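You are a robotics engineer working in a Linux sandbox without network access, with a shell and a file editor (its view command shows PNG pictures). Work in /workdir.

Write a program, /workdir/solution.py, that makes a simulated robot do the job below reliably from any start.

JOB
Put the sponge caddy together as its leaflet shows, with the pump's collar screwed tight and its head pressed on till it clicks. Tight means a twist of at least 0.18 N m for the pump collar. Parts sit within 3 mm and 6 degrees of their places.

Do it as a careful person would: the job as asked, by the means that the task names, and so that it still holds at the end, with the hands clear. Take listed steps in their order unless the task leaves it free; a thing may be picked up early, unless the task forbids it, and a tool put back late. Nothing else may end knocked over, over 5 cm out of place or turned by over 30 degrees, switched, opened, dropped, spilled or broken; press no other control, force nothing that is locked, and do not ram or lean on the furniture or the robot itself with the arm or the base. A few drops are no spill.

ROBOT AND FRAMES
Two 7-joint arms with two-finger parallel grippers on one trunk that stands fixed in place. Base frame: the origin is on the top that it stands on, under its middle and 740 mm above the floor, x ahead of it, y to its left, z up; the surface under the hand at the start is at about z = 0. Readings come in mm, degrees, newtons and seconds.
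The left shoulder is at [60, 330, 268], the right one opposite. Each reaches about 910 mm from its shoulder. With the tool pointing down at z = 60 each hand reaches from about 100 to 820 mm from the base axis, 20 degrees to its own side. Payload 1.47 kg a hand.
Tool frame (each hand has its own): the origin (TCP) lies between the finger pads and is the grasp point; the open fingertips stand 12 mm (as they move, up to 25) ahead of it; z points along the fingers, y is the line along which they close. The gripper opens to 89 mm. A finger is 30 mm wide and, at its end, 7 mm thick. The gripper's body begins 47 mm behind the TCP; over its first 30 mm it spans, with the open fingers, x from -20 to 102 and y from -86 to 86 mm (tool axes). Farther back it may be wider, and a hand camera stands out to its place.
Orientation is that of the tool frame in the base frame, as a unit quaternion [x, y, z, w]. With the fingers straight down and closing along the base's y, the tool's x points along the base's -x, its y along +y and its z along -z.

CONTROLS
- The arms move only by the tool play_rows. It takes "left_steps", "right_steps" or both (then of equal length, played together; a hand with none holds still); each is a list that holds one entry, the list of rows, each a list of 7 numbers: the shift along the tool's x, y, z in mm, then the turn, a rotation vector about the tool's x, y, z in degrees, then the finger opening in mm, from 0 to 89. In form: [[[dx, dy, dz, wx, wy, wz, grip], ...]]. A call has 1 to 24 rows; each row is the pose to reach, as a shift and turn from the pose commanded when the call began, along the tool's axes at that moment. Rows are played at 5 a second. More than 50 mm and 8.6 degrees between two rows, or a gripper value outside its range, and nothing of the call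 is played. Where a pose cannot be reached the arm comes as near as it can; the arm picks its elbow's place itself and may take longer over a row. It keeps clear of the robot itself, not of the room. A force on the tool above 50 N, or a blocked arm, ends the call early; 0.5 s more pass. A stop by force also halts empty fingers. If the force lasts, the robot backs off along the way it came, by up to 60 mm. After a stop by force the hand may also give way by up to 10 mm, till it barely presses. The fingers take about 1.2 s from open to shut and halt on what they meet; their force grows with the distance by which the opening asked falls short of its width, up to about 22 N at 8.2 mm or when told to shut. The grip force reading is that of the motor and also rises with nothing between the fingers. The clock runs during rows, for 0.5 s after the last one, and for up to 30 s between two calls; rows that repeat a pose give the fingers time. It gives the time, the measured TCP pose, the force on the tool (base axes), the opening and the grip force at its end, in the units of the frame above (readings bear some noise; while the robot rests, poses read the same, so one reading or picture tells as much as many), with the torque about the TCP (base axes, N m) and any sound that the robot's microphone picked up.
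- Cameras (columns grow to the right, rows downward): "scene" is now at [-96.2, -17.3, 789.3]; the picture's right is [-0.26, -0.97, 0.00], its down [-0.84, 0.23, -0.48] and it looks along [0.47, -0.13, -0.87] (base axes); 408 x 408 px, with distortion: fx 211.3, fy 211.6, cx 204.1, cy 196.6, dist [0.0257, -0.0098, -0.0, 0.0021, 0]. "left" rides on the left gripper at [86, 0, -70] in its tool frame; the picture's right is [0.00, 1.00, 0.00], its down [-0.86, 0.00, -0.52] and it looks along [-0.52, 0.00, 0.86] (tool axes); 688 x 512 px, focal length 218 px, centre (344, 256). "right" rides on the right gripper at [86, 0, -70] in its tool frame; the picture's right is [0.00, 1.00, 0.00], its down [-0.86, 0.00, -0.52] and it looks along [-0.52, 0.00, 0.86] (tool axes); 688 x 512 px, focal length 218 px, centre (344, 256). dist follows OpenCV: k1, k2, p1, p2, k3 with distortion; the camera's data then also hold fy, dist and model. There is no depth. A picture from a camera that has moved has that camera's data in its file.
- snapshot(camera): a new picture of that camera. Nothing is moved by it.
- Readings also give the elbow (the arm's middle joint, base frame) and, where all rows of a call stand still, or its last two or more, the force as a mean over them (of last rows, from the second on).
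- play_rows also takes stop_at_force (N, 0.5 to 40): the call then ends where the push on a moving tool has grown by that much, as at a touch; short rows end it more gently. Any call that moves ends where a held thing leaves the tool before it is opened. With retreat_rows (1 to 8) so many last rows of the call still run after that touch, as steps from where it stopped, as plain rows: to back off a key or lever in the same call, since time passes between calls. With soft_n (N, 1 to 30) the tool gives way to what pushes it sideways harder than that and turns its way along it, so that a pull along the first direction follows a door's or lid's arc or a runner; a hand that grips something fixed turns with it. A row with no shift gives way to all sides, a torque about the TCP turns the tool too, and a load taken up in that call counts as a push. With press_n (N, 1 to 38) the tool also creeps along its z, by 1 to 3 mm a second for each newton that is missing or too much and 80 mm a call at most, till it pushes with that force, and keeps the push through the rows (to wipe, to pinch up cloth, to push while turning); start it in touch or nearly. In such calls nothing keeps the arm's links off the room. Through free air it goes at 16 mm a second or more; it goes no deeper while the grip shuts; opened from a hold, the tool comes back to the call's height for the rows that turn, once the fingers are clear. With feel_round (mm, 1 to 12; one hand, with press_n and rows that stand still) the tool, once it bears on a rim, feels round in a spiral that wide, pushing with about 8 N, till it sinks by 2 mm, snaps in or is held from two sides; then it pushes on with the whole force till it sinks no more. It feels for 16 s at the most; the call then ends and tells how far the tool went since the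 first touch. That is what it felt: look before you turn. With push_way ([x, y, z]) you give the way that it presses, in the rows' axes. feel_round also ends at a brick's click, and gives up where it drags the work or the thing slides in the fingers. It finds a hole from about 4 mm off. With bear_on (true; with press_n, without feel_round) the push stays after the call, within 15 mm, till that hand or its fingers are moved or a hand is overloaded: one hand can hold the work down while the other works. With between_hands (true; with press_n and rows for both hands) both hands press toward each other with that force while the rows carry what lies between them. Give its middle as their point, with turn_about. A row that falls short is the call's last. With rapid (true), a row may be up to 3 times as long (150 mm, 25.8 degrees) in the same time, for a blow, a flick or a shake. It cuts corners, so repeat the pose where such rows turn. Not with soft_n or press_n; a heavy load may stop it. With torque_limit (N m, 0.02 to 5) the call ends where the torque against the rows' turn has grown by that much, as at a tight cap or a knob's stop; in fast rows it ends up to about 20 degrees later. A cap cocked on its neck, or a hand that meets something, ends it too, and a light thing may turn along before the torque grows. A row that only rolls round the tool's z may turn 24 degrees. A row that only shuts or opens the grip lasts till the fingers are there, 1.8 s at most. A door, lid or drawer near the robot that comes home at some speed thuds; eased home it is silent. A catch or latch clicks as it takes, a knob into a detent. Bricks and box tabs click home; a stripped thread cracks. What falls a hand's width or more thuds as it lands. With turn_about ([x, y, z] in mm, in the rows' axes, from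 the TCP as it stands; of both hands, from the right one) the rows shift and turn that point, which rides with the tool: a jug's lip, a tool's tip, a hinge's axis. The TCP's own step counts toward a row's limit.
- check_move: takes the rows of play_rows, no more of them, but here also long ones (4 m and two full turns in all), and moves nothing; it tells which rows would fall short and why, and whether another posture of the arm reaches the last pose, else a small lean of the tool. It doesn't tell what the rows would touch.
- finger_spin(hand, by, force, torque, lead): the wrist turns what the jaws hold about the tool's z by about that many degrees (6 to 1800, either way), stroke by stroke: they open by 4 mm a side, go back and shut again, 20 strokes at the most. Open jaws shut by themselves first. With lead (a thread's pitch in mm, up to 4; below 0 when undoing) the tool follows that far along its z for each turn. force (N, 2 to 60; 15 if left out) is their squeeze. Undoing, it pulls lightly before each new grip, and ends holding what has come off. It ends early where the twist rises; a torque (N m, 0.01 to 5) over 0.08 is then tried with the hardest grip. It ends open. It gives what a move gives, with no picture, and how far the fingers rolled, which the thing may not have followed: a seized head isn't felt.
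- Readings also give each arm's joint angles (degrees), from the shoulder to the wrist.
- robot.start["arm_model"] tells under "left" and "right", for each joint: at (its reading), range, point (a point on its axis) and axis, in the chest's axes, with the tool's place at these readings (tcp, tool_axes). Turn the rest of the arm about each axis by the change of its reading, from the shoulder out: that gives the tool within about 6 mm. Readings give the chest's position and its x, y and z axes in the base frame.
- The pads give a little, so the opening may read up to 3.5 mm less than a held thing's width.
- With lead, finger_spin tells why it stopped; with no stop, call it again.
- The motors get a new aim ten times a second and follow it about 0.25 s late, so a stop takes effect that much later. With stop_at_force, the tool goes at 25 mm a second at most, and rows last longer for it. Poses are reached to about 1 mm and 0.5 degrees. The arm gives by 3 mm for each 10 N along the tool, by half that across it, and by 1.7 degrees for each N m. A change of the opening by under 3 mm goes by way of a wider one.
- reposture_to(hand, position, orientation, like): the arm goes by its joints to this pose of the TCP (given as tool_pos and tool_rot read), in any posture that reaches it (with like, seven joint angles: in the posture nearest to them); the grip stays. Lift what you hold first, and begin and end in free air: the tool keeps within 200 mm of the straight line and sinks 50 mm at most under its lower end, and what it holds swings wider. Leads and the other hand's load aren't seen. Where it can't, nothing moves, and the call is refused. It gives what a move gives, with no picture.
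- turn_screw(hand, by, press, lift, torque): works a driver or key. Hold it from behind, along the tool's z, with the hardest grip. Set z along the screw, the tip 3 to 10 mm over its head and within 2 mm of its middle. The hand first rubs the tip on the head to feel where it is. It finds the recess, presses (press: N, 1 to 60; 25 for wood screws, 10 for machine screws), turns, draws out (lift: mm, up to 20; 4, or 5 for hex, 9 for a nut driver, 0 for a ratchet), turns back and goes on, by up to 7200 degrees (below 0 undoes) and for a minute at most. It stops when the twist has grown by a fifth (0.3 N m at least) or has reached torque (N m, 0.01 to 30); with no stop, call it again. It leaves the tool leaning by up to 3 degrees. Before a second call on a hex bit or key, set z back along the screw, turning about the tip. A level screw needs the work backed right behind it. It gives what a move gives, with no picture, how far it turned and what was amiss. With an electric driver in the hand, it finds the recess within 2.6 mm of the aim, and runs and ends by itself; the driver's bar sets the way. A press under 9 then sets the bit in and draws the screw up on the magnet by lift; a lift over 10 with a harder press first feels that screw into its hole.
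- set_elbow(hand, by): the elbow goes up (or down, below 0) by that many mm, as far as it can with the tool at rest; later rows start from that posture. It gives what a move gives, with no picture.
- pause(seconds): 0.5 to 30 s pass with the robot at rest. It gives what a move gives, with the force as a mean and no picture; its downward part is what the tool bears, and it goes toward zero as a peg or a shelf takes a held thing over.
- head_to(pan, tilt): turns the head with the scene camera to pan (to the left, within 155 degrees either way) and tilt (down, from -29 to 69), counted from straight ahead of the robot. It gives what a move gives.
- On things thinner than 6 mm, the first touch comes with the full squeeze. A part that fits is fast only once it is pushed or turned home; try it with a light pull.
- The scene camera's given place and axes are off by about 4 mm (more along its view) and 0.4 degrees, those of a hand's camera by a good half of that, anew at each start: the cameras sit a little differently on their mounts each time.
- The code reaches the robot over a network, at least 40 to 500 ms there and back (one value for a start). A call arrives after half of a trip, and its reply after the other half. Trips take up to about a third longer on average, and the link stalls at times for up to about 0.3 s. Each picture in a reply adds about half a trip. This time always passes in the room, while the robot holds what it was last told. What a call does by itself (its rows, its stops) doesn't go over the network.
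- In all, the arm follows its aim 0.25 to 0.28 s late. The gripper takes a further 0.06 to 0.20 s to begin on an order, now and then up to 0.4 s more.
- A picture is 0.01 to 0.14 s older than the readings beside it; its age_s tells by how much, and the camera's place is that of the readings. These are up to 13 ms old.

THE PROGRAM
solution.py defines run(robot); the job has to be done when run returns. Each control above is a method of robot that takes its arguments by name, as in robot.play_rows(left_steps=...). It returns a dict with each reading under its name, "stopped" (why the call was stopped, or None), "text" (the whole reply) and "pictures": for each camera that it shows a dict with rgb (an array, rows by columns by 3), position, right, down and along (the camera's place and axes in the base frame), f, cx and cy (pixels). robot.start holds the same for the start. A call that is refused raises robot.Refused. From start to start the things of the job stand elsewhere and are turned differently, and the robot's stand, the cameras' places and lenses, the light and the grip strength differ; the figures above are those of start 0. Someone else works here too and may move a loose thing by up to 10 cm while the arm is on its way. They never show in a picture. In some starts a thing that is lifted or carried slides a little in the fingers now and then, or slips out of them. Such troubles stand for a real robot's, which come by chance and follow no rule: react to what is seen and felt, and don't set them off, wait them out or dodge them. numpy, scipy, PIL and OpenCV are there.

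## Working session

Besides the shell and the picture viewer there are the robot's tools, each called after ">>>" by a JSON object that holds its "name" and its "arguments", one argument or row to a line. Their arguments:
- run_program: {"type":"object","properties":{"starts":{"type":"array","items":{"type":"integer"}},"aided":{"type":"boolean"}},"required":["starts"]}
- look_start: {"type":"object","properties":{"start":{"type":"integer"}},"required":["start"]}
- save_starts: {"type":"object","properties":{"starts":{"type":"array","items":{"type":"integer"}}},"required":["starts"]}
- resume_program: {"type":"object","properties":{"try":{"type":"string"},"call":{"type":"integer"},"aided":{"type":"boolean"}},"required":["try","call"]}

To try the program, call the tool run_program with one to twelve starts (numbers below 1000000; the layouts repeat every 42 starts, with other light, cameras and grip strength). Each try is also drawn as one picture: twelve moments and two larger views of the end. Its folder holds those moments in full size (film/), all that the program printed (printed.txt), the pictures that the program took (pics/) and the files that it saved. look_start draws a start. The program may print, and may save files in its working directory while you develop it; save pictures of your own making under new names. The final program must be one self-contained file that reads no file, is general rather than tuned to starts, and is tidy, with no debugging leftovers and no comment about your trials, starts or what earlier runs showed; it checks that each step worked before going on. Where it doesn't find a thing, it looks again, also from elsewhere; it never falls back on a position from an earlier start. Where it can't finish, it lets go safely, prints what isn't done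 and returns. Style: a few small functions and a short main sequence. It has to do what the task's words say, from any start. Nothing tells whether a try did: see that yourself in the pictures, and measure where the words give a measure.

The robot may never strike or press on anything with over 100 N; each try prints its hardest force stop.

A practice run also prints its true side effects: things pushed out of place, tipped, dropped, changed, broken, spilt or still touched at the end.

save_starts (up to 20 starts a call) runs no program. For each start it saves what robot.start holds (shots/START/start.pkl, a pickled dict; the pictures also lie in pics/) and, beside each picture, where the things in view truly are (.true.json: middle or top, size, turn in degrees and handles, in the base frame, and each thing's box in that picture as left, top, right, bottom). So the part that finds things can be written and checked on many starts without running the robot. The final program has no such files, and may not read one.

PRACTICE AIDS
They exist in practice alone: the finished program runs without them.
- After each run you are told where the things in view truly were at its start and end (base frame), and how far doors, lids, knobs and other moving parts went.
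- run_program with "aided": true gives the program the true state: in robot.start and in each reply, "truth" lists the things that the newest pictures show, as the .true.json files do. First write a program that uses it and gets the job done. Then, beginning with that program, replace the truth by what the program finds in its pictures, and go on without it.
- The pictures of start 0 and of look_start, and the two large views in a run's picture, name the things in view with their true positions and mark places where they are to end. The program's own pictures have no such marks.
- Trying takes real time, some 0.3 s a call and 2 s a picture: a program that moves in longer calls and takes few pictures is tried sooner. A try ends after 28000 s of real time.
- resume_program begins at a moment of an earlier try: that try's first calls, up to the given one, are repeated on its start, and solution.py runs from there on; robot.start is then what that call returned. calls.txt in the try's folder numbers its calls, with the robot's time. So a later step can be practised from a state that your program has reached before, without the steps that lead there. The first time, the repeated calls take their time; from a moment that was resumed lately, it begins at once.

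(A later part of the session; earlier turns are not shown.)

```bash
cd /workdir/dev; cat s2_vision.py s3_arm.py
```

```text
# ---------------------------------------------------------------- pictures

FLAT = np.array([1, 1, 0.01, 0.01, 0.01, 1])  # how a thing that stands on the table can move
RAISED = np.array([1, 1, 0.4, 0.6, 0.6, 1])  # and one that stands in or on another
PAINTS = {  # warmth, greenness and brightness against the table top, each as (middle, spread)
    "cream": ((0.0, 0.06), (0.01, 0.03), (-0.2, 0.7)), "white": ((-0.03, 0.06), (0.0, 0.03), (0.0, 0.45)),
    "mat": ((-0.35, 0.06), (-0.01, 0.025), (-0.5, 0.5)), "slate": ((-0.33, 0.08), (-0.02, 0.03), (-1.3, 0.4)),
    "black": ((-0.3, 0.14), (-0.02, 0.04), (-1.7, 0.45)), "steel": ((-0.1, 0.08), (-0.01, 0.03), (-0.5, 0.5)),
    "wood": ((0.32, 0.08), (0.03, 0.03), (-0.7, 0.6)), "bristle": ((0.25, 0.12), (0.11, 0.05), (-1.2, 0.5)),
    "amber": ((0.95, 0.25), (0.0, 0.09), (-1.1, 0.6)), "teal": ((-1.0, 0.3), (0.43, 0.14), (-1.2, 0.9)),
    "red": ((0.95, 0.3), (-0.45, 0.2), (-1.1, 0.6))}


def shades(rgb):
    red, green, blue = np.moveaxis(np.log(rgb + np.float32(6)), -1, 0)
    return np.stack([red - blue, green - (red + blue) / 2, (red + green + blue) / 3], -1)


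def blurred(image, sigma):
    return cv2.GaussianBlur(image, (0, 0), sigma) if sigma else image


def stated_pose(picture):
    return pose(picture["position"], rot=tidy(np.column_stack([picture["right"], picture["down"], picture["along"]])))


class Camera:
    """A hand camera: its stated place on the tool, the measured error of that place, and its colour cast."""

    def __init__(self, picture, tool):
        self.mount = inv(tool) @ stated_pose(picture)
        self.error = np.zeros(6)
        seen = shades(picture["rgb"][:420:4, ::4]).reshape(-1, 3)
        self.table_shade = np.median(seen[seen[:, 2] > np.percentile(seen[:, 2], 60)], 0)

    def takes_in(self, tools, points):
        """What share of the points is in the picture and clear of the hand, at each pose of the tool."""
        across, down, depth = np.moveaxis(apply(inv(tools @ self.mount), points), -1, 0)
        lowest = np.minimum(0.05 * depth + 0.6 * np.abs(across), 0.7 * depth)
        return np.mean((np.abs(across) < 1.45 * depth) & (down > -1.1 * depth) & (down < lowest), -1)


class View:
    """One picture of a hand camera."""

    def __init__(self, picture, camera, opening):
        self.camera, self.stated, self.opening = camera, stated_pose(picture), opening
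        self.focal, self.centre = float(picture["f"]), np.float32([picture["cx"], picture["cy"]]) - 0.5
        self.tool = self.stated @ inv(camera.mount)
        self.rgb = np.asarray(picture["rgb"], np.uint8)
        self.size = self.rgb.shape[1::-1]
        self.kept, self.new_colours, self.new_edges = {}, 1, 1

    @property
    def frame(self):
        return self.stated @ pose(self.camera.error[:3], rot=rotation(self.camera.error[3:]))

    @property
    def eye(self):
        return self.frame[:3, 3]

    def pixels(self, local):
        return local[..., :2] * (self.focal / np.maximum(local[..., 2:], 1)) + self.centre

    def project(self, points):
        return self.pixels(apply(inv(self.frame), points))

    def spots(self, local):
        """The flat index of the pixel that shows each point (camera frame); outside ones fall on the border."""
        pixels = (self.pixels(local) + 0.5).astype(np.int32)
        return pixels[..., 1].clip(0, self.size[1] - 1) * self.size[0] + pixels[..., 0].clip(0, self.size[0] - 1)

    def shows(self, points, cover):
        local = apply(inv(self.frame), points)
        return (local[..., 2] > 10) & (local[..., 2] < cover.take(self.spots(local)))

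    def read(self, image, pixels):
        flat = pixels.reshape(len(pixels), -1, 2).astype(np.float32)
        out = cv2.remap(image, flat, None, cv2.INTER_CUBIC, borderMode=cv2.BORDER_REPLICATE)
        return out.reshape(pixels.shape[:-1] + image.shape[2:])

    @cached_property
    def smooth(self):
        return blurred(self.rgb.astype(np.float32), 0.6)

    @cached_property
    def own_cover(self):
        """How far the camera can see in each pixel before it meets its own hand or the picture's border."""
        depth = np.pad(np.full(np.subtract(self.size, 6)[::-1], 9999, np.float32), 3)
        for box in sum(hand_boxes(self.opening), [])[::-1]:
            local = apply(inv(self.frame) @ self.tool, box.skin(10))
            outline = cv2.convexHull(self.pixels(local[local[:, 2] > 5]).astype(np.int32))
            depth = np.minimum(depth, cv2.fillConvexPoly(np.full_like(depth, 9999), outline, local[:, 2].mean()))
        return cv2.erode(depth, np.ones((3, 3)))

    def cover(self, things):
        """The same with these things in the way as well."""
        depth = np.full(self.size[::-1], 9999, np.float32)
        for thing in things:
            local = apply((inv(self.frame) @ thing.pose).astype("f4"), thing.shape.skin.astype("f4"))
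            local = local[local[:, 2] > 10]
            np.minimum.at(depth.reshape(-1), self.spots(local), local[:, 2] + np.float32(5))
        return np.minimum(cv2.erode(depth, np.ones((3, 3))), self.own_cover)

    def beside(self, things, lines):
        """The view without the colours and edges that these things, and the lines through these points, account for."""
        rest, cover, known = copy(self), self.cover(things), [lines[self.shows(lines, self.own_cover)]]
        rest.kept, rest.new_colours, rest.new_edges = {}, *np.ones((2, *cover.shape), np.float32)
        for thing in things:
            there = self.cover([thing]) <= np.minimum(cover, self.own_cover - 1)
            rest.new_colours[there] = 1 - self.likeness(thing.shape.paints)[there]
            rest.new_edges[there & (thing.shape in (LEAFLET, TRAY))] = 0
            known.append(apply(thing.pose, visible_edges(thing.shape, thing.pose, self, cover)[0]))
        for point in self.project(np.vstack(known)).round().astype(int):
            cv2.circle(rest.new_edges, point, 3, 0, -1)
        return rest

    def likeness(self, paints):
        """How well each pixel's colour fits one of the paints, from 0 to 1."""
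        if paints not in self.kept:
            shade = shades(self.smooth) - self.camera.table_shade
            shade[..., 0] += 0.16 * shade[..., 2]  # shadows are warmer
            misfit = np.min([np.square((shade - model[0]) / model[1]).sum(-1)
                             for model in (np.float32(PAINTS[paint]).T for paint in paints)], 0)
            self.kept[paints] = self.new_colours / (1 + np.square(misfit / 4))
        return self.kept[paints]

    def grain(self, blur):
        """The edge at each pixel as a complex number: its clearness, at twice its direction's angle."""
        if blur not in self.kept:
            image = np.log(self.smooth + 15)
            across, down = (cv2.Sobel(image, cv2.CV_32F, *order) / 8 for order in ((1, 0), (0, 1)))
            edge = np.square(down - 1j * across).sum(-1)
            edge *= self.new_edges / (np.abs(edge) + 0.004)
            self.kept[blur] = (1 + blur / 4) * (blurred(edge.real.copy(), blur) + 1j * blurred(edge.imag.copy(), blur))
        return self.kept[blur]


def rate(shape, frames, looks, slack=0.0):
    """How well the looks, each a view with its cover, bear out the shape at each pose, from 0 to 1.

    Edges count if they are within about slack mm. Also gives how many views' worth of the shape were seen."""
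    total, worth = np.zeros(len(frames)), np.zeros(len(frames))
    for view, cover in looks:
        placed = (inv(view.frame) @ frames).astype("f4")
        middles = apply(placed, shape.middle)[:, 0]
        margins = 0.3 * norm(shape.size) * view.focal / norm(middles)[:, None]
        inside = np.flatnonzero(np.all(np.abs(view.pixels(middles) - view.centre) < view.centre + margins, 1))
        for chosen in np.array_split(inside, len(inside) // 2000 + 1) if len(inside) else ():
            toward = -(middles[chosen, None] @ placed[chosen, :3, :3])[:, 0]
            directions, which = np.unique(np.argmax(toward @ DIRECTIONS.T, 1), return_inverse=True)
            local = apply(placed[chosen], np.array([shape.sketch(direction) for direction in directions])[which])
            blur = min(round(slack * view.focal / np.median(norm(middles[inside]))), 4)
            score, share = rate_sketches(view, cover, local, shape.paints, blur)
            total[chosen] += share * score
            worth[chosen] += share
    return total / (worth + 0.1 * np.sqrt(len(looks))), worth


def rate_sketches(view, cover, local, paints, blur):
    spots = view.spots(local)
    seen = (local[..., 2] > 10) & (local[..., 2] < cover.take(spots))

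    def mean(values, part):
        return np.sum(values * seen[:, part], 1) / (seen[:, part].sum(1) + 1)

    edges, inside, outside = slice(0, EDGES), slice(-2 * PATCHES, -PATCHES), slice(-PATCHES, None)
    along = (view.pixels(local[:, EDGES:2 * EDGES]) - view.pixels(local[:, edges])).view(np.complex64)[..., 0]
    agreement = (view.grain(blur).take(spots[:, edges]) * along.conj() / (along + 1e-6)).real
    likeness = view.likeness(paints).take(spots[:, inside.start:])
    colour = mean(likeness[:, :PATCHES], inside) - 0.5 * mean(likeness[:, PATCHES:], outside)
    return 0.65 * mean(agreement, edges) + 0.35 * colour, seen[:, edges].mean(1)


def improve(shape, frames, looks, spread, basis=None):
    """The best pose near any of these, and its rating. Spread: how far to try along and about the axes of basis."""
    for scale in (1, 0.7, 0.5, 0.3, 0.2, 0.1):
        steps = CHANCE.normal(size=(len(frames), max(30, 300 // len(frames)), 6)) * spread * scale
        steps[:, 0] = 0
        tried = nudged(frames[:, None], steps, pose(apply(frames, shape.middle)) if basis is None else basis)
        scores = rate(shape, tried.reshape(-1, 4, 4), looks, 0.5 * scale * min(*spread[:2], 6))[0].reshape(len(frames), -1)
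        best = np.argsort(-scores.max(1))[:max(1, len(frames) * 2 // 3)]
        frames = tried[best, scores[best].argmax(1)]
    scores = rate(shape, frames, looks)[0]
    return frames[scores.argmax()], scores.max()


def polish(shape, frame, looks):
    """The best pose on the table within a good part of the shape's size from this one, and its rating."""
    level = pose(apply(frame, shape.middle)[0], yaw_of(frame))
    reach = np.abs(inv(level) @ frame)[:3, :3] @ shape.size / 5
    for scale in (1, 0.5, 0.2):
        frame, score = improve(shape, frame[None], looks, scale * FLAT * (*reach, 0, 0, 8), level)
    return frame, score


def support(shape, frame, looks):
    """How well the looks bear out all the edges that they should show of the shape at this pose, from 0 to 1."""
    total, count = 0, 20
    for view, cover in looks:
        points, ways = visible_edges(shape, frame, view, cover)
        points, ahead = view.project(apply(frame, points)), view.project(apply(frame, points + ways))
        along, (columns, rows) = (ahead - points) @ (1, 1j), (points + 0.5).astype(int).T
        total += np.sum(view.grain(0)[rows, columns] * along.conj() / (along + 1e-6)).real
        count += len(points)
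    return total / count


def visible_edges(shape, frame, view, cover):
    points, ways = shape.edges(apply(inv(frame), view.eye)[0])
    seen = view.shows(apply(frame, points), cover)
    return points[seen], ways[seen]


def likely_spots(shape, height, looks, area, free):
    """The free points at this height over the area where the views show the shape's first paint among edges."""
    radius = np.clip(np.sort(shape.size)[1] / 2, 15, 35)
    points = lattice(*area, [height])
    total, worth = 0, 0.5
    for view, cover in looks:
        blur = radius * view.focal / max(view.eye[2] - height, 100)
        image = (0.3 + blurred(view.likeness(shape.paints[:1]), blur / 3)) * blurred(np.abs(view.grain(0)), blur)
        seen = view.shows(points, cover)
        total, worth = total + seen * np.sqrt(image.take(view.spots(apply(inv(view.frame), points)))), worth + seen
    merit = (free(points) * total / worth).reshape(len(area[0]), -1)
    peaks = np.flatnonzero(merit == ndimage.maximum_filter(merit, int(radius / 2.5)).clip(1e-6))
    peaks = peaks[np.argsort(-merit.take(peaks))[:round(110 / np.sqrt(shape.size.max()))]]
    around = span(15 + 0.6 * radius, 3.2 + radius / 12)
    return (points[peaks, None] + lattice(around, around, [0])).reshape(-1, 3)


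def guesses(shape, rest, looks, area, free):
    """The most promising poses in which the shape lies on the table like this, on ground that is free."""
    mark = apply(rest, shape.mark)[0]
    period = shape.period if abs(rest[2, 2]) > 0.99 else 360
    yaws = np.arange(0, period or 1, np.clip(1500 / shape.size.max(), 7.5, 20))
    spots = likely_spots(shape, mark[2], looks, area, free)
    frames = (pose(spots[:, None], yaws) @ shifted(rest, -mark)).reshape(-1, 4, 4)
    frames = frames[free(apply(frames, some(shape.filling, 30))).mean(1) > 0.9]
    frames = frames[np.argsort(-rate(shape, frames, looks, 2 + shape.size.max() / 60)[0])[:600]]
    return frames[np.sort(np.unique(np.round(frames[:, :2] / (0.4, 0.4, 0.4, 15)), axis=0, return_index=True)[1])[:24]]


def tumbles(shape, looks, area, near, sunk):
    """The most promising poses in which the shape lies any way up on or against the things that it is near.

    sunk tells how far a shape at a pose has to rise to lie on them."""
    spots, frames = np.vstack([likely_spots(shape, height, looks, area, near) for height in (20, 60)]), []
    for _ in range(20 if len(spots) else 0):
        tried = pose(CHANCE.choice(spots, 5000), rot=Rotation.random(5000, CHANCE).as_matrix()) @ pose(-shape.mark)
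        frames += list(shifted(tried, sunk(shape, tried)[:, None] * UP))
    frames = np.reshape(frames, (-1, 4, 4))
    return frames[np.argsort(-rate(shape, frames, looks, 4)[0])[:48]]


def edge_offsets(view, points, normals, reach):
    """How far along its normal (pixels) the best picture edge lies from each point, and how clear it is."""
    steps = span(reach + 1, 0.25)
    line = view.project(points)[:, None] + steps[:, None] * normals[:, None]
    aside = 0.8 * normals[:, None, ::-1] * (1, -1)
    colours = sum(view.read(view.smooth, line + k * aside) for k in (-1, 0, 1)) / 3
    slope = norm(colours[:, 4:] - colours[:, :-4])
    clear = np.tanh(slope / (0.12 * (colours.mean((1, 2))[:, None] + 25)))
    steps = steps[3:-3]
    peak = (slope[:, 1:-1] >= slope[:, :-2]) & (slope[:, 1:-1] > slope[:, 2:])
    merit = peak * clear[:, 1:-1] * np.exp(-0.5 * (steps / (0.7 * reach)) ** 2)
    best, rows = merit.argmax(1), np.arange(len(points))
    before, at, after = (slope[rows, best + k] for k in range(3))
    fraction = np.clip(0.5 * (before - after) / np.minimum(before - 2 * at + after, -1e-6), -0.5, 0.5)
    return steps[best] + 0.25 * fraction, (merit[rows, best] > 0) * clear[rows, best + 1]


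def pixel_slopes(view, points, normals, basis):
    """How many pixels each point moves along its normal per step along and about the axes of basis."""
    local = apply(inv(view.frame), points)
    slope = np.column_stack([normals, -np.sum(normals * local[:, :2], 1) / local[:, 2]]) * view.focal / local[:, 2:]
    slope = slope @ view.frame[:3, :3].T @ basis[:3, :3]
    return np.hstack([slope, np.radians(np.cross(apply(inv(basis), points), slope))])


MAT = np.array([355.0, 610.0])
MAT_OUTLINE = joined(Box(*np.outer(MAT, (-0.5, 0.5)), (0, 0.1)).creases(2))[0]


def find_mat(views):
    """The pose of the work mat's middle, its x axis pointing away from the robot; None if the views do not show it."""
    best = pose((400, 0, 0))
    for reach, step, turns in ((700, 8, span(88, 4)), (420, 2.5, span(3, 0.4))):
        floor, found = lattice(span(reach, step), span(reach, step), [0]), []
        for frame in best @ pose(yaw=turns):
            points, evidence = apply(frame, floor), 0
            for view in views:
                mat, table = (view.likeness((paint,)).take(view.spots(apply(inv(view.frame), points)))
                              for paint in ("mat", "cream"))
                evidence = evidence + view.shows(points, view.own_cover) * (mat - 0.5 * table - 0.1)
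            sums = cv2.blur(evidence.reshape(len(span(reach, step)), -1), tuple(np.int32(MAT[::-1] / step) | 1),
                            borderType=cv2.BORDER_CONSTANT)
            found.append((sums.max(), frame @ pose(floor[sums.argmax()])))
        score, best = max(found, key=lambda entry: entry[0])
    return best if score > 0.1 else None


# ---------------------------------------------------------------- arms

# Balls that cover the links: a joint, then twice a joint's axis and how far to go along it.
LINKS = np.array([(1, 1, 85, 2, 0), (1, 1, 85, 2, 80), (1, 1, 70, 2, 150), (1, 1, 0, 2, 220), (3, 3, 25, 4, 0),
                  (3, 3, -22, 4, 0), (3, 3, -68, 4, 0), (3, 3, -68, 4, 60), (5, 3, -68, 4, -230), (5, 3, 0, 4, -230),
                  (5, 3, 0, 4, -170), (5, 5, -20, 4, -115), (5, 5, -35, 4, -60), (5, 5, -40, 4, 0), (5, 5, 20, 4, 0),
                  (6, 5, 0, 6, -100), (6, 5, 0, 6, -50), (6, 5, 0, 6, 0)])
UPPER_ARM = 4
# Where the search for a posture starts: the elbow's swing and the first two wrist angles.
STANCES = np.array([(0, 0, 60), (35, 0, 60), (-35, 0, 60), (70, 0, 60), (-70, 0, 60), (0, 110, 90), (0, -110, 90)])
FOLDED = np.array([(side * swing, -side * 160, -25) for swing in (55, 70, 85, 100) for side in (1, -1)])  # near the shoulder


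class Chain:
    """The joints of one arm. Postures are arrays (..., 7) of joint angles."""

    def __init__(self, start, hand):
        model = start["arm_model"][hand]
        chest = pose(start["chest position"], rot=tidy(np.transpose(start["chest axes"])))
        self.points, self.axes = apply(chest, model["point"]), unit(model["axis"] @ chest[:3, :3].T)
        self.tool = chest @ pose(model["tcp"], rot=tidy(np.transpose(model["tool_axes"])))
        self.zero, self.limits = np.array(model["at"]), np.transpose(model["range"])
        self.shoulder, self.sense = self.points[1], np.sign(self.axes[0, 2])

    def forward(self, postures):
        """Each joint's point and axis, and the tool's pose."""
        turn, shift = np.eye(3), np.zeros(postures.shape[:-1] + (3,))
        points, axes = [], []
        for point, axis, angle in zip(self.points, self.axes, np.moveaxis(postures - self.zero, -1, 0)):
            points.append(turn @ point + shift)
            turn = turn @ spin(axis, angle)
            axes.append(turn @ axis)
            shift = points[-1] - turn @ point
        return np.stack(points, -2), np.stack(axes, -2), pose(shift, rot=turn) @ self.tool

    def balls(self, postures):
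        """The middles of the balls that cover the links, and the tool's pose."""
        points, axes, tool = self.forward(postures)
        joint, first, first_by, second, second_by = LINKS.T
        return points[..., joint, :] + self.sense * (axes[..., first, :] * first_by[:, None]
                                                     + axes[..., second, :] * second_by[:, None]), tool

    def approach(self, postures, goals, rounds=8, free=np.ones(7)):
        """The postures moved to the goals with the least motion of the free joints, and which got there."""
        for _ in range(rounds):
            points, axes, tool = self.forward(postures)
            turn = goals[:, :3, :3] @ np.swapaxes(tool[:, :3, :3], 1, 2)
            error = np.hstack([(goals - tool)[:, :3, 3] / 500, np.radians(rotvec(turn))])
            slopes = np.concatenate([np.cross(axes, tool[:, None, :3, 3] - points) / 500, axes], 2) * free[:, None]
            damped = np.swapaxes(slopes, 1, 2) @ slopes + 1e-4 * np.eye(6)
            step = np.degrees(slopes @ np.linalg.solve(damped, error[..., None]))[..., 0]
            postures = postures + step * np.minimum(1, 20 / np.abs(step).max(1, keepdims=True).clip(1e-9))
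        return postures, norm(error) < 0.002

    def solve(self, goals, stances):
        """A posture for each goal in its stance, and which got there."""
        reach = goals[:, :3, 3] - 200 * goals[:, :3, 2] - self.shoulder
        postures = np.tile([0.0, 0, 0, 120, 0, 0, 0], (len(goals), 1))
        postures[:, [2, 4, 5]] = stances
        postures[:, 0] = self.sense * np.degrees(np.arctan2(reach[:, 1], reach[:, 0])) - stances[:, 0]
        postures[:, 6] = self.sense * yaw_of(inv(self.forward(postures)[2]) @ goals)
        postures, there = self.approach(postures, goals, 16, np.arange(7) != 2)
        return wrap(postures), there

    def strain(self, postures):
        """How awkward the postures are; without end at or past a joint's limit or with the arm stretched out."""
        slack = np.minimum(postures - self.limits[0], self.limits[1] - postures)
        slack[..., 3] = np.minimum(slack[..., 3] + 3, postures[..., 3] - 25)
        strain = np.abs(postures) @ (0, 0, 1 / 50, 0, 1 / 80, 0, 1 / 600) + 8 / slack.min(-1).clip(1)
        return np.where(slack.min(-1) > 7, strain, np.inf)


class Arm:
    """One arm, its newest readings, what it holds (load) and with which grip (hold)."""

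    def __init__(self, robot, name):
        self.robot, self.name, self.chain = robot, name, Chain(robot.start, name)
        self.load, self.hold, self.opening, self.parked, self.heard = None, None, 89.0, False, ""
        self.note(robot.start)
        self.camera = Camera(robot.start["pictures"][name], self.tool)

    def note(self, reply):
        def reading(key):
            return np.array(reply[f"{self.name}_{key}"])

        self.tool = self.aim = pose(reading("tool_pos"), rot=Rotation.from_quat(reading("tool_rot")).as_matrix())
        self.posture, self.width = reading("joint angles"), float(reading("gripper_width"))
        self.force, self.torque = reading("contact_force"), reading("wrist_torque")
        self.stopped, self.heard = reply["stopped"], self.heard + str(reply.get("heard", ""))
        self.said = {k: v for k, v in reply.items() if not k.startswith(("left_", "right_", "chest", "head", "time_s", "text", "pictures", "truth", "arm_m"))}  # dbg

    def call(self, control, **arguments):
        before, width = self.tool, self.width
        self.parked = False
        try:
            self.note(getattr(self.robot, control)(**arguments))
        except self.robot.Refused as refusal:
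            raise Refused(f"the {self.name} arm refused a move: {refusal}") from None
        if self.load:
            self.load.carry(self.tool @ inv(before))
            if self.width < width / 2 or "left the tool" in str(self.stopped):
                dropped, self.load = self.load, None
                self.grip(width + 10)
                raise Missing(dropped, "slipped out of the fingers")

    def play(self, path, **options):
        """Plays the tool poses as rows; tells whether they ran to their end.

        Rows count from the commanded pose. It cannot be read, so aim estimates it from rows and readings."""
        for first in range(0, len(path), 24):
            part = path[first:first + 24]
            local = inv(self.aim) @ part
            rows = np.column_stack([local[:, :3, 3], rotvec(local[:, :3, :3]), np.full(len(local), self.opening)])
            self.call("play_rows", **{f"{self.name}_steps": [rows.round(3).tolist()]}, **options)
            if self.stopped:
                return False
            if np.all(np.less(apart(self.tool, part[-1]), (2, 1))):
                self.aim = between(part[-1], self.tool, 0.3)
        return True

    def glide(self, *goals, step=30.0, hold=2, **options):
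        """Moves along straight lines through the goals; tells whether nothing stopped it."""
        path = [self.aim]
        for goal in goals:
            distance, angle = apart(path[-1], goal)
            path += list(between(path[-1], goal, np.linspace(0, 1, int(max(distance / step, angle / 8)) + 2)[1:, None]))
        return self.play(np.array(path[1:] + path[-1:] * hold), **options)

    def move(self, *goals, **options):
        """A glide that has to get there."""
        if not self.glide(*goals, **options) or apart(self.tool, goals[-1])[0] > 6:
            raise Failed(f"the {self.name} hand did not get where it should: {self.stopped or 'out of reach'}")

    def ease(self):
        """Gives way to what presses on the tool."""
        for _ in range(4):
            if norm(self.force) > 3.5:
                self.glide(shifted(self.aim, 0.4 * (self.force - 2 * unit(self.force))))

    def reposture(self, posture):
        """Goes to a posture with all joints turning evenly; false if the robot refuses."""
        goal = self.chain.forward(posture)[2]
        try:
            self.call("reposture_to", hand=self.name, position=goal[:3, 3].tolist(), like=posture.tolist(),
                      orientation=Rotation.from_matrix(goal[:3, :3]).as_quat().tolist())
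        except Refused as refusal:
            print("   refused", self.posture.round(), posture.round(), str(refusal)[30:])  # dbg
            return False
        if self.stopped:
            raise Failed(f"the {self.name} arm was stopped: {self.stopped}")
        return True

    def swing(self, posture):
        """Goes to a posture, in stages if the robot refuses to do it in one, and the last bit by rows if need be."""
        for _ in range(12):
            rest = posture - self.posture
            if np.abs(rest).max() < 2 or self.reposture(posture):
                return
            if np.abs(rest).max() < 12:
                return self.move(self.chain.forward(posture)[2])
            if not any(self.reposture(self.posture + share * rest) for share in (0.5, 0.7, 0.35, 0.2, 0.1)):
                break
        raise Failed(f"the {self.name} arm finds no way to its next posture")

    def grip(self, opening):
        if self.opening != min(opening, 89):
            self.opening = float(min(opening, 89))
            self.play(self.aim[None])

    def picture(self):
        return View(self.robot.snapshot(camera=self.name)["pictures"][self.name], self.camera, self.width)
```

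```bash
cd /workdir/dev; cat s4_scene.py s5_plan.py
```

```text
# ---------------------------------------------------------------- what is where

SEEN = 0.38  # the rating from which a thing counts as seen
CELL, CORNER, CELLS = 2.0, np.array([-450.0, -1000.0]), (700, 900)
FLOOR = lattice(*[low + CELL * (np.arange(count) + 0.5) for low, count in zip(CORNER, CELLS)], [0])
ROOM, COLUMNS = 1, {"left": 2, "right": 4}  # the marks of what is not a thing
# What to keep out of, measured from the work mat's middle: two walls, the next work place and its sloping board.
KEEP_OUT = [Box((402, 9e3), (-9e3, 9e3), (-1, 2000)), Box((-9e3, 9e3), (-9e3, -350), (-1, 2000)),
            Box((-220, 9e3), (500, 9e3), (-1, 200)),
            *[Box((176 + 0.56 * z, 9e3), (366, 9e3), (-1, z + 10)) for z in range(0, 270, 10)]]
WORK_AREA = Box((-400, 330), (-340, 480), (-1, 300))


@dataclass(eq=False)
class Thing:
    name: str
    shape: Shape
    pinches: list = ()
    pose: np.ndarray = None
    fitted: bool = False
    lost: bool = False  # its pose is then where it was last
    moves: int = 0  # how often it has been set down
    seat: object = None  # where it is bound, or was last put
    number: int = 0
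    contents: tuple = ()

    @property
    def bit(self):
        return 1 << self.number

    @property
    def middle(self):
        return apply(self.pose, self.shape.middle)[0]

    @property
    def upright(self):
        return self.pose[2, 2] > 0.99

    @cached_property
    def grips(self):
        return sorted((grip for pinch in self.pinches for grip in pinch.grips(self.shape)), key=lambda grip: grip.cost)

    def family(self):
        """The thing and all that stands in it."""
        return [self] + [member for thing in self.contents for member in thing.family()]

    def carry(self, move):
        for member in self.family():
            member.pose = move @ member.pose

    def place(self, frame):
        if self.pose is None:
            self.pose = frame
        self.carry(self.shape.twin(frame, self.pose) @ inv(self.pose))


def bits(things):
    return sum({thing.bit for thing in things})


def cells_of(points):
    index = ((points[..., :2] - CORNER) / CELL).astype(np.int32)
    return index[..., 0].clip(0, CELLS[0] - 1) * CELLS[1] + index[..., 1].clip(0, CELLS[1] - 1)


def widened(image, reach):
    """Each cell takes the highest value within about reach mm."""
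    steps = round(reach / CELL)
    square = cv2.dilate(image, np.ones((3, 3)), iterations=(steps + 1) // 2)
    return cv2.dilate(square, cv2.getStructuringElement(cv2.MORPH_CROSS, (3, 3)), iterations=steps // 2)


def coded(heights, number):
    """Heights with the number of what they belong to in their last five bits."""
    return (32 * np.ceil(np.maximum(heights, 0) * 2) + number).astype(np.float32)


class Scene:
    """The places of the things and the errors of the cameras, with one joint measure of doubt."""

    def __init__(self, arms, things, mat):
        self.arms, self.things, self.mat = arms, things, mat
        for number, thing in enumerate(things, 3):
            thing.number = number
        self.on_mat = apply(inv(mat), FLOOR)
        self.room = coded(np.max([box.z[1] * box.holds(self.on_mat) for box in KEEP_OUT], 0), 0)
        self.room[norm(FLOOR) < 48] = coded(2000, 0)  # the head's mast
        for number, arm in enumerate(arms, 1):
            self.room[norm((FLOOR - arm.chain.shoulder)[:, :2]) < 62] = coded(320, number)

    def known(self, but=()):
        return [thing for thing in self.things if thing.pose is not None and thing not in but]

    def heights(self, things):
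        """The coded heights of the room with these things in it."""
        tops = self.room.copy()
        for thing in things:
            points = apply(thing.pose, thing.shape.skin)
            np.maximum.at(tops, cells_of(points), coded(points[:, 2] + 0.5, thing.number))
        return tops.reshape(CELLS)

    def looks(self, thing, views):
        return ((view, view.cover(self.known([thing]))) for view in views)

    def ground(self, others):
        """The axes of a lattice over the work area, and a test of points for lying on it but not on these things."""
        inside = WORK_AREA.holds(self.on_mat)
        free = inside & (cv2.erode(widened(self.heights(others), 10), np.ones((7, 7))).ravel() == 0)
        area = [np.arange(low, high, 5) for low, high in zip(FLOOR[inside].min(0)[:2], FLOOR[inside].max(0)[:2])]
        return area, lambda points: free[cells_of(points)]

    def on_ground(self, shape, rests, looks, others):
        """The best pose and its rating for each of the ways in which a shape can lie on the free table."""
        starts = [guesses(shape, rest, looks, *self.ground(others)) for rest in rests]
        found = [polish(shape, improve(shape, frames, looks, 3 * FLAT)[0], looks) for frames in starts if len(frames)]
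        return [(max(frame, frame @ pose(yaw=180), key=lambda option: support(shape, option, looks)), score)
                for frame, score in found]

    def on_things(self, thing, looks, others):
        """Likely poses on or against the other things near where the thing was last."""
        shape, heights = thing.shape, self.heights(others)
        tops = cv2.erode(heights, np.ones((3, 3))).ravel() // 32 / 2
        near = (widened(heights, shape.size.max() / 2).ravel() > 0) & (norm((FLOOR - thing.middle)[:, :2]) < 220)

        def sunk(shape, frames):
            points = apply(frames, some(shape.hull, 100))
            return (tops[cells_of(points)] - points[..., 2]).max(-1)

        starts = tumbles(shape, looks, self.ground(others)[0], lambda points: near[cells_of(points)], sunk)
        for first in range(len(starts) // 8):
            frame = improve(shape, starts[first::6], looks, np.repeat([5, 10], 3))[0]
            frame = improve(shape, frame[None], looks, np.repeat([3, 5], 3))[0]
            if abs(sunk(shape, frame)) < 6:
                yield frame

    def search(self, thing, views, rest):
        """Looks for the thing all over the table, standing like this."""
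        others = self.known()
        for frame, score in self.on_ground(thing.shape, [rest], list(self.looks(thing, views)), others):
            print("search", thing.name, round(score, 2), frame[:3, 2:].T.round(1).tolist())  # dbg
            thing.pose = frame if score > SEEN else None

    def recover(self, thing, views, rests, hints, unsure):
        """Puts a lost thing where the views best show it, however it lies; tells how well they do, from 0 to 1.

        It is also looked for near the poses hints. The things unsure may have moved too."""
        shape, others, last = thing.shape, self.known([*thing.family(), *unsure]), thing.pose
        looks = [(view, view.cover(others)) for view in views]
        news = [(view.beside(others, apply(self.mat, MAT_OUTLINE)), cover) for view, cover in looks]
        tried = [(frame, 2 * FLAT, 0) for frame, _ in self.on_ground(shape, rests, news, others)]
        tried += [(improve(shape, np.array(hints), looks, np.full(6, reach))[0], np.ones(6), 0.02) for reach in (2, 5, 10) if len(hints)]
        tried += [(frame, np.full(6, 3), 0.03) for frame in (self.on_things(thing, news, others) if shape.lies else ())]
        found = [(0, last)]
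        for frame, spread, handicap in tried:
            thing.place(frame)
            fit = measure({thing: looks}, {thing: (spread, pose(thing.middle))}, (3, 2, 1.5, 1, 0.7, 0.5))
            scores = [rate(shape, thing.pose[None], seen)[0][0] for seen in (looks, news)]
            turned_over = thing.pose[2, :3] @ last[2, :3] < 0.5
            found.append(((2 * fit + sum(scores)) / 4 - handicap - 0.03 * turned_over, thing.pose))
            print("   ", thing.name, f"{found[-1][0]:.2f} fit {fit:.2f}", np.round(scores, 2), handicap, thing.middle.round(), thing.pose[:3, 2].round(2))  # dbg
        merit, frame = max(found, key=lambda entry: entry[0])
        thing.place(frame if merit > SEEN else last)
        return merit

    def track(self, thing, views, spread, basis=None, near=False):
        """Measures the thing where it is; false if the views show that it is not there.

        It should be off by no more than spread, along and about the axes of basis. Unless it can only be near,
        a pose farther off is taken if it fits much better."""
        looks, expected, found = list(self.looks(thing, views)), thing.pose, []
        basis = pose(thing.middle) if basis is None else basis
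        worth = rate(thing.shape, expected[None], looks)[1][0]
        print("  track", thing.name, f"worth {worth:.2f}", end=" ")  # dbg
        if worth < 0.15:
            print()  # dbg
            return True
        for scale, handicap in [(0, 1), (2, 1.25), (6, 1.35)][:1 if near else 3]:
            if not found or worth > 0.3 and max(fit for fit, _ in found) < 0.72 / handicap:
                thing.place(improve(thing.shape, expected[None], looks, scale * spread, basis)[0] if scale else expected)
                fit = measure({thing: looks}, {thing: (max(scale, 1) * spread, basis)}, (1.5, 1, 0.7, 0.5, 0.5))
                found.append((fit / handicap, thing.pose))
        fit, frame = max(found, key=lambda entry: entry[0])
        score = rate(thing.shape, frame[None], looks)[0][0] * (worth + 0.1) / worth
        self.last = fit, score, [entry[0] for entry in found]  # dbg
        print(np.round([entry[0] for entry in found], 2), f"score {score:.2f}", (inv(basis) @ frame @ inv(expected) @ basis)[:3, 3].round(1), rotvec((inv(basis) @ frame @ inv(expected) @ basis)[:3, :3]).round(1), "" if score + fit > 2 * SEEN else "UNSEEN")  # dbg
        seen = score + fit > 2 * SEEN
        thing.place(frame if seen else expected)
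        return seen

    def calibrate(self, views):
        """Measures the cameras' errors together with the places of the things."""
        things = [thing for thing in self.known() if thing.shape not in (LEAFLET, TRAY)]
        for reaches in (np.geomspace(9, 4, 10), np.geomspace(4, 1.5, 10), np.geomspace(1.5, 0.5, 6)):
            doubts = {thing: (4 * FLAT + (0, 0, 0, 1, 1, 0) * np.array(thing.pose[2, 3] > 1), thing.pose) for thing in things}
            doubts.update({arm.camera: (np.repeat([3, 0.3], 3), None) for arm in self.arms})
            fit = measure({thing: self.looks(thing, views) for thing in things}, doubts, reaches)
            print("calibrated", round(fit, 2), [arm.camera.error.round(2).tolist() for arm in self.arms])  # dbg


def measure(looks, doubts, reaches):
    """Moves things and corrects cameras till the edges fit the looks at each thing; tells how well, from 0 to 1.

    doubts: how far each may be off, along and about the axes of a pose. reaches: how far edges are sought, by rounds."""
    edges = [(thing, view, *visible_edges(thing.shape, thing.pose, view, cover))
             for thing in looks for view, cover in looks[thing]]
    slots = {member: 6 * number + np.arange(6) for number, member in enumerate(doubts)}
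    firmness = np.concatenate([spread for spread, _ in doubts.values()]) ** -2.0
    moved = np.zeros(len(firmness))
    for reach in reaches:
        certainty, pull, fits = np.diag(firmness), -firmness * moved, [np.zeros(10)]
        for thing, view, points, ways in (entry for entry in edges if len(entry[2]) > 10):
            points, ahead = apply(thing.pose, points), apply(thing.pose, points + ways)
            normals = unit((view.project(ahead) - view.project(points))[:, ::-1] * (1, -1))
            offsets, weights, fit = edge_misfit(view, points, normals, reach)
            slopes, used = pixel_slopes(view, points, normals, doubts[thing][1]), slots[thing]
            if view.camera in slots:
                slopes = np.hstack([slopes, -pixel_slopes(view, points, normals, view.frame)])
                used = np.append(used, slots[view.camera])
            certainty[np.ix_(used, used)] += slopes.T @ (slopes * weights[:, None])
            pull[used] += slopes.T @ (weights * offsets)
            fits.append(fit)
        steps = np.linalg.solve(certainty, pull)
        moved += steps
        for member, (_, basis) in doubts.items():
            if member in looks:
                member.place(nudged(member.pose, steps[slots[member]], basis))
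            else:
                member.error += steps[slots[member]]
    return np.concatenate(fits).mean()


def edge_misfit(view, points, normals, reach):
    """How many pixels off each edge point is, how much that counts, and how well it fits, from 0 to 1."""
    scale = view.focal / np.median(apply(inv(view.frame), points)[:, 2])
    reach, blur = min(1 + reach * scale, 9), 0.25 + 0.25 * scale
    offsets, clearness = edge_offsets(view, points, normals, reach)
    weights = np.square(clearness / (1 + np.square(offsets / (0.35 * reach))))
    return offsets, weights * 30 / (30 + weights.sum()) / blur ** 2, clearness * np.exp(-0.5 * np.square(offsets / blur))


# ---------------------------------------------------------------- planning

BACK_OFF = 70  # how far the open hand stands back from a grip to look at it
IN_THE_WAY = 2.5  # the cost of having to set a thing aside
PLAY = 12  # how much wider than a thing the fingers open


@dataclass
class Grip:
    tool: np.ndarray  # in the thing's frame
    width: float
    cost: float
    firm: bool  # whether the thing can be fitted with it, or only set down
    play: float = PLAY

    @property
    def opening(self):
        return min(self.width + self.play, 89)


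@dataclass
class Pinch:
    """A place where a shape can be gripped, with the fingertips going past its centre by one of the bites."""
    centre: tuple
    closing: tuple
    width: float
    bites: tuple
    cost: float = 0
    firm: bool = True
    about: tuple = None  # the axis to tilt the hand about, if not the closing line
    lean: float = 0  # the best tilt

    def tips(self, floors, axes):
        """Where the fingertips can go, from the centre, and at what cost. Close to a floor, their corners do the work."""
        yield from ((bite * axes[:, 2], 0.6 * rank) for rank, bite in enumerate(self.bites))
        for up, height in zip(floors[:, :3], floors @ (*self.centre, 1)):
            side, askew, ahead = up @ axes
            if 1.5 < height < 18 and abs(askew) < 0.1 and ahead < -0.4:
                yield 15 * np.sign(side) * (abs(side) > 0.1) * axes[:, 0] - min(height - 1.2, 11) * up, 0.3

    def grips(self, shape):
        near = shape.skin[norm(shape.skin - self.centre) < 40]
        floors = np.unique(np.vstack([shape.twins(rest)[:, 2] for rest in shape.rests]).round(3), axis=0)
        for tilt, sense in lattice(np.arange(-165, 181, 15), (1,) if shape.period < 360 else (1, -1)):
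            turn = spin(self.about or self.closing, tilt)
            across, ahead = sense * turn @ self.closing, turn @ (X if self.closing == Z else -UP)
            axes = np.column_stack([np.cross(across, ahead), across, ahead])
            for tip, cost in self.tips(floors[floors[:, 2] < 0.99], axes):
                tool = pose(self.centre + tip - ahead * fingertip(self.width), rot=axes)
                points = apply(inv(tool @ pose([(0, 0, -back) for back in (0, 20, 40)])), shape.hull).reshape(-1, 3)
                points = np.vstack([points, apply(inv(tool), near) - UP])
                if not any(box.holds(points).any() for box in sum(hand_boxes(self.width + 1.5), [CAMERA_BOX])):
                    yield Grip(tool, self.width, self.cost + cost + abs(abs(tilt) - self.lean) / 30, self.firm)


def spare(centre, closing, width, *bites, cost=2):
    """A pinch that only serves to set a thing down elsewhere."""
    return Pinch(centre, closing, width, bites, cost, False)


@cache
def hand_points(opening):
    """Points on the fingers and points on the rest of the hand."""
    fingers, rest = hand_boxes(opening)
    return np.vstack([box.skin(5) for box in fingers]), np.vstack([box.skin(18) for box in rest + [CAMERA_BOX]])


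def merged(marks):
    return np.bitwise_or.reduce(marks, -1)


class Terrain:
    """A height map of all that a move can meet. Its checks give the marks of what is in the way, as bits."""

    def __init__(self, scene, without=(), margin=10):
        held = [member for arm in scene.arms if arm.load for member in arm.load.family()]
        tops = scene.heights(scene.known(held + list(without)))
        self.axes, self.margin = scene.mat[:3, :3], margin
        self.maps = {reach: widened(tops, reach).astype(np.int32) for reach in {2, 10, margin, 46 + margin}}

    def marks(self, points, reach, below):
        tops = self.maps[reach].take(cells_of(points))
        return (points[..., 2] - below < tops // 32 / 2) << tops % 32

    def meets(self, points, reach, below):
        return merged(self.marks(points, reach, below))

    def meets_hand(self, tools, opening, near=True):
        fingers, rest = (apply(tools, points) for points in hand_points(round(opening)))
        if near:
            return self.meets(fingers, 2, 0.4) | self.meets(rest, self.margin, 3)
        return self.meets(fingers, 10, 8) | self.meets(rest, 10, 5)

    def meets_arm(self, arm, postures, others):
        """What the links meet; the other arm, as the balls others, counts as part of the room."""
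        balls = arm.chain.balls(postures)[0]
        upper, lower = (self.meets(part, 46 + self.margin, 42 + self.margin) for part in np.split(balls, [UPPER_ARM], -2))
        return upper & ~COLUMNS[arm.name] | lower | ROOM * (norm(balls[..., None, :] - others).min((-1, -2)) < 110)


@dataclass
class Way:
    """How one arm gets along a line of tool poses, the first of which is where it does its work."""
    arm: Arm
    tools: np.ndarray
    postures: np.ndarray
    cost: float
    blockers: int
    choice: int


class Planner:
    """Finds postures and routes for the table as it is now; idle tells each arm where the other one will be.

    Things with the marks movable may be in the way, at a cost. The more restless, the more it leaves to chance."""

    def __init__(self, terrain, idle, movable=0, restless=0.0):
        self.terrain, self.idle, self.movable, self.restless = terrain, idle, movable, restless

    def ways(self, arm, lines, blockers, fold=False):
        """The ways along those lines of tool poses that have one, best first; with fold, also with a folded wrist."""
        wrists = norm(lines[:, 0, :3, 3] - 250 * lines[:, 0, :3, 2] - arm.chain.shoulder)
        choices = np.flatnonzero((blockers & ~self.movable == 0) & (wrists < 730))
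        found = []
        for stances, good, reach in ((STANCES[:1], 0, 2000), (STANCES[1:], 1, 2000), (FOLDED, 3.5, 235 * fold)):
            choices = choices[norm((lines[choices, 0, :3, 3] - arm.chain.shoulder)[:, :2]) < reach]
            if len(choices) and min([way.cost for way in found], default=9) > good:
                found += self.solved(arm, lines, np.repeat(choices, len(stances)), np.tile(stances, (len(choices), 1)),
                                     blockers)
        return sorted(found, key=lambda way: way.cost)

    def solved(self, arm, lines, choices, stances, blockers):
        first, there = arm.chain.solve(lines[choices, 0], stances)
        sound = there & np.isfinite(arm.chain.strain(first))
        choices = choices[sound]
        if not sound.any():
            return []
        postures, costs = [first[sound]], CHANCE.exponential(self.restless, len(choices))
        for goals in np.swapaxes(lines[choices, 1:], 0, 1):
            moved, there = arm.chain.approach(postures[-1], goals, 5)
            postures.append(moved)
            costs[~there] = np.inf
        postures = np.stack(postures, 1)
        costs += arm.chain.strain(postures).max(1)
        met = merged(self.terrain.meets_arm(arm, postures, self.idle[arm])) | blockers[choices]
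        return [Way(arm, lines[choice], row, cost + IN_THE_WAY * int(marks).bit_count(), int(marks), choice)
                for choice, row, cost, marks in zip(choices, postures, costs, met)
                if cost < np.inf and not marks & ~self.movable]

    def free_ways(self, arm, lines, opening):
        """Ways for an empty hand that keeps well clear of everything."""
        return self.ways(arm, lines, merged(self.terrain.meets_hand(lines, opening, near=False)))

    def grip_ways(self, arm, grip, frames, shifts, blockers=0, fold=False):
        """Ways to hold a thing at one of the frames: the grip, two poses behind it, and the grip shifted."""
        tools = (frames @ grip.tool)[:, None]
        backs = tools @ pose([(0, 0, -BACK_OFF / 2), (0, 0, -BACK_OFF)])
        lines = np.concatenate([tools, backs, shifted(tools, shifts)], 1)
        upper = (tools[:, 0, 2, 2] < 0.1) & (tools[:, 0, 2, 3] > 12 + 50 * np.abs(tools[:, 0, 2, 1]))
        if not upper.any():
            return []
        met = np.full(len(frames), ROOM)
        met[upper] = merged(self.terrain.meets_hand(lines[upper], grip.opening))
        return self.ways(arm, lines, met | blockers, fold)

    def clear(self, arm, start, end, cargo, grace=0):
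        """Whether the arm can swing between two postures, with the points cargo riding on the tool.

        An arm that starts closer to something than it should has grace steps to get away from it."""
        postures = np.linspace(start, end, int(np.abs(end - start).max() / 1.2) + 2)
        links = self.terrain.meets_arm(arm, postures, self.idle[arm])
        if links[grace:].any() or (links & ~links[0]).any():
            return False
        points = apply(arm.chain.forward(postures)[2], np.vstack([*hand_points(round(arm.width)), cargo]))
        crowding = np.count_nonzero(self.terrain.marks(points, 10, 8), 1)
        return not crowding[grace:].any() and crowding.max() == crowding[0]

    def raised(self, arm, posture):
        """The posture, then those that it becomes as the tool rises, with the tool's height in each."""
        found, tool = [], arm.chain.forward(posture)[2]
        for rise in np.arange(0, max(460 - tool[2, 3], 1), 15):
            (posture,), (there,) = arm.chain.approach(posture[None], shifted(tool, rise * UP)[None], 3)
            if rise and (not there or np.isinf(arm.chain.strain(posture))
                         or self.terrain.meets_arm(arm, posture, self.idle[arm]) & ROOM):
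                break
            found.append((tool[2, 3] + rise, posture))
        return found

    def vias(self, arm, first, last):
        """Postures to try on a detour: away from the side wall, upright halfway, and then ever farther afield."""
        for posture in (first, last):
            goals = shifted(arm.chain.forward(posture)[2], lattice((0, -50, 50), (60, 120), (0, -60)) @ self.terrain.axes.T)
            yield from arm.chain.approach(np.tile(posture, (len(goals), 1)), goals)[0]
        turn, roll = (first[0] + first[2] + last[0] + last[2]) / 2, (first[6] + last[6]) / 2
        for swing, lean, bend in lattice((0, -40, 40), (0, -25), (60, 100)):
            yield np.array([turn - swing, lean, swing, bend, 0, 180 - bend - lean, roll])
        for spread in np.linspace(8, 40, 500):
            yield first + (last - first) * np.clip(CHANCE.uniform(-0.5, 1.5), 0, 1) + spread * CHANCE.normal(size=7)

    def route(self, arm, goal, cargo):
        """The postures to swing through, from straight above the arm to straight above the goal, kept low."""
        ups, downs = self.raised(arm, arm.posture), self.raised(arm, goal)
        for height in np.arange(min(ups[0][0], downs[0][0], 470), 480, 15):
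            ends = [next((posture for z, posture in side if z >= height - 7), side[-1][1]) for side in (ups, downs)]
            if self.clear(arm, *ends, cargo):
                return ends
        trees = [[[end]] for end in ends]
        for via in (via for via in self.vias(arm, *ends) if np.isfinite(arm.chain.strain(via))):
            for tree in trees:
                paths = [tree[0]] + sorted(tree[1:], key=lambda path: norm(path[-1] - via))[:2]
                path = next((path for path in paths if self.clear(arm, path[-1], via, cargo, 10 * (len(path) == 1))), None)
                tree += [path + [via]] if path else []
            if trees[0][-1][-1] is trees[1][-1][-1]:
                return trees[0][-1] + trees[1][-1][-2::-1]
        raise Failed(f"there is no free route for the {arm.name} arm")
```

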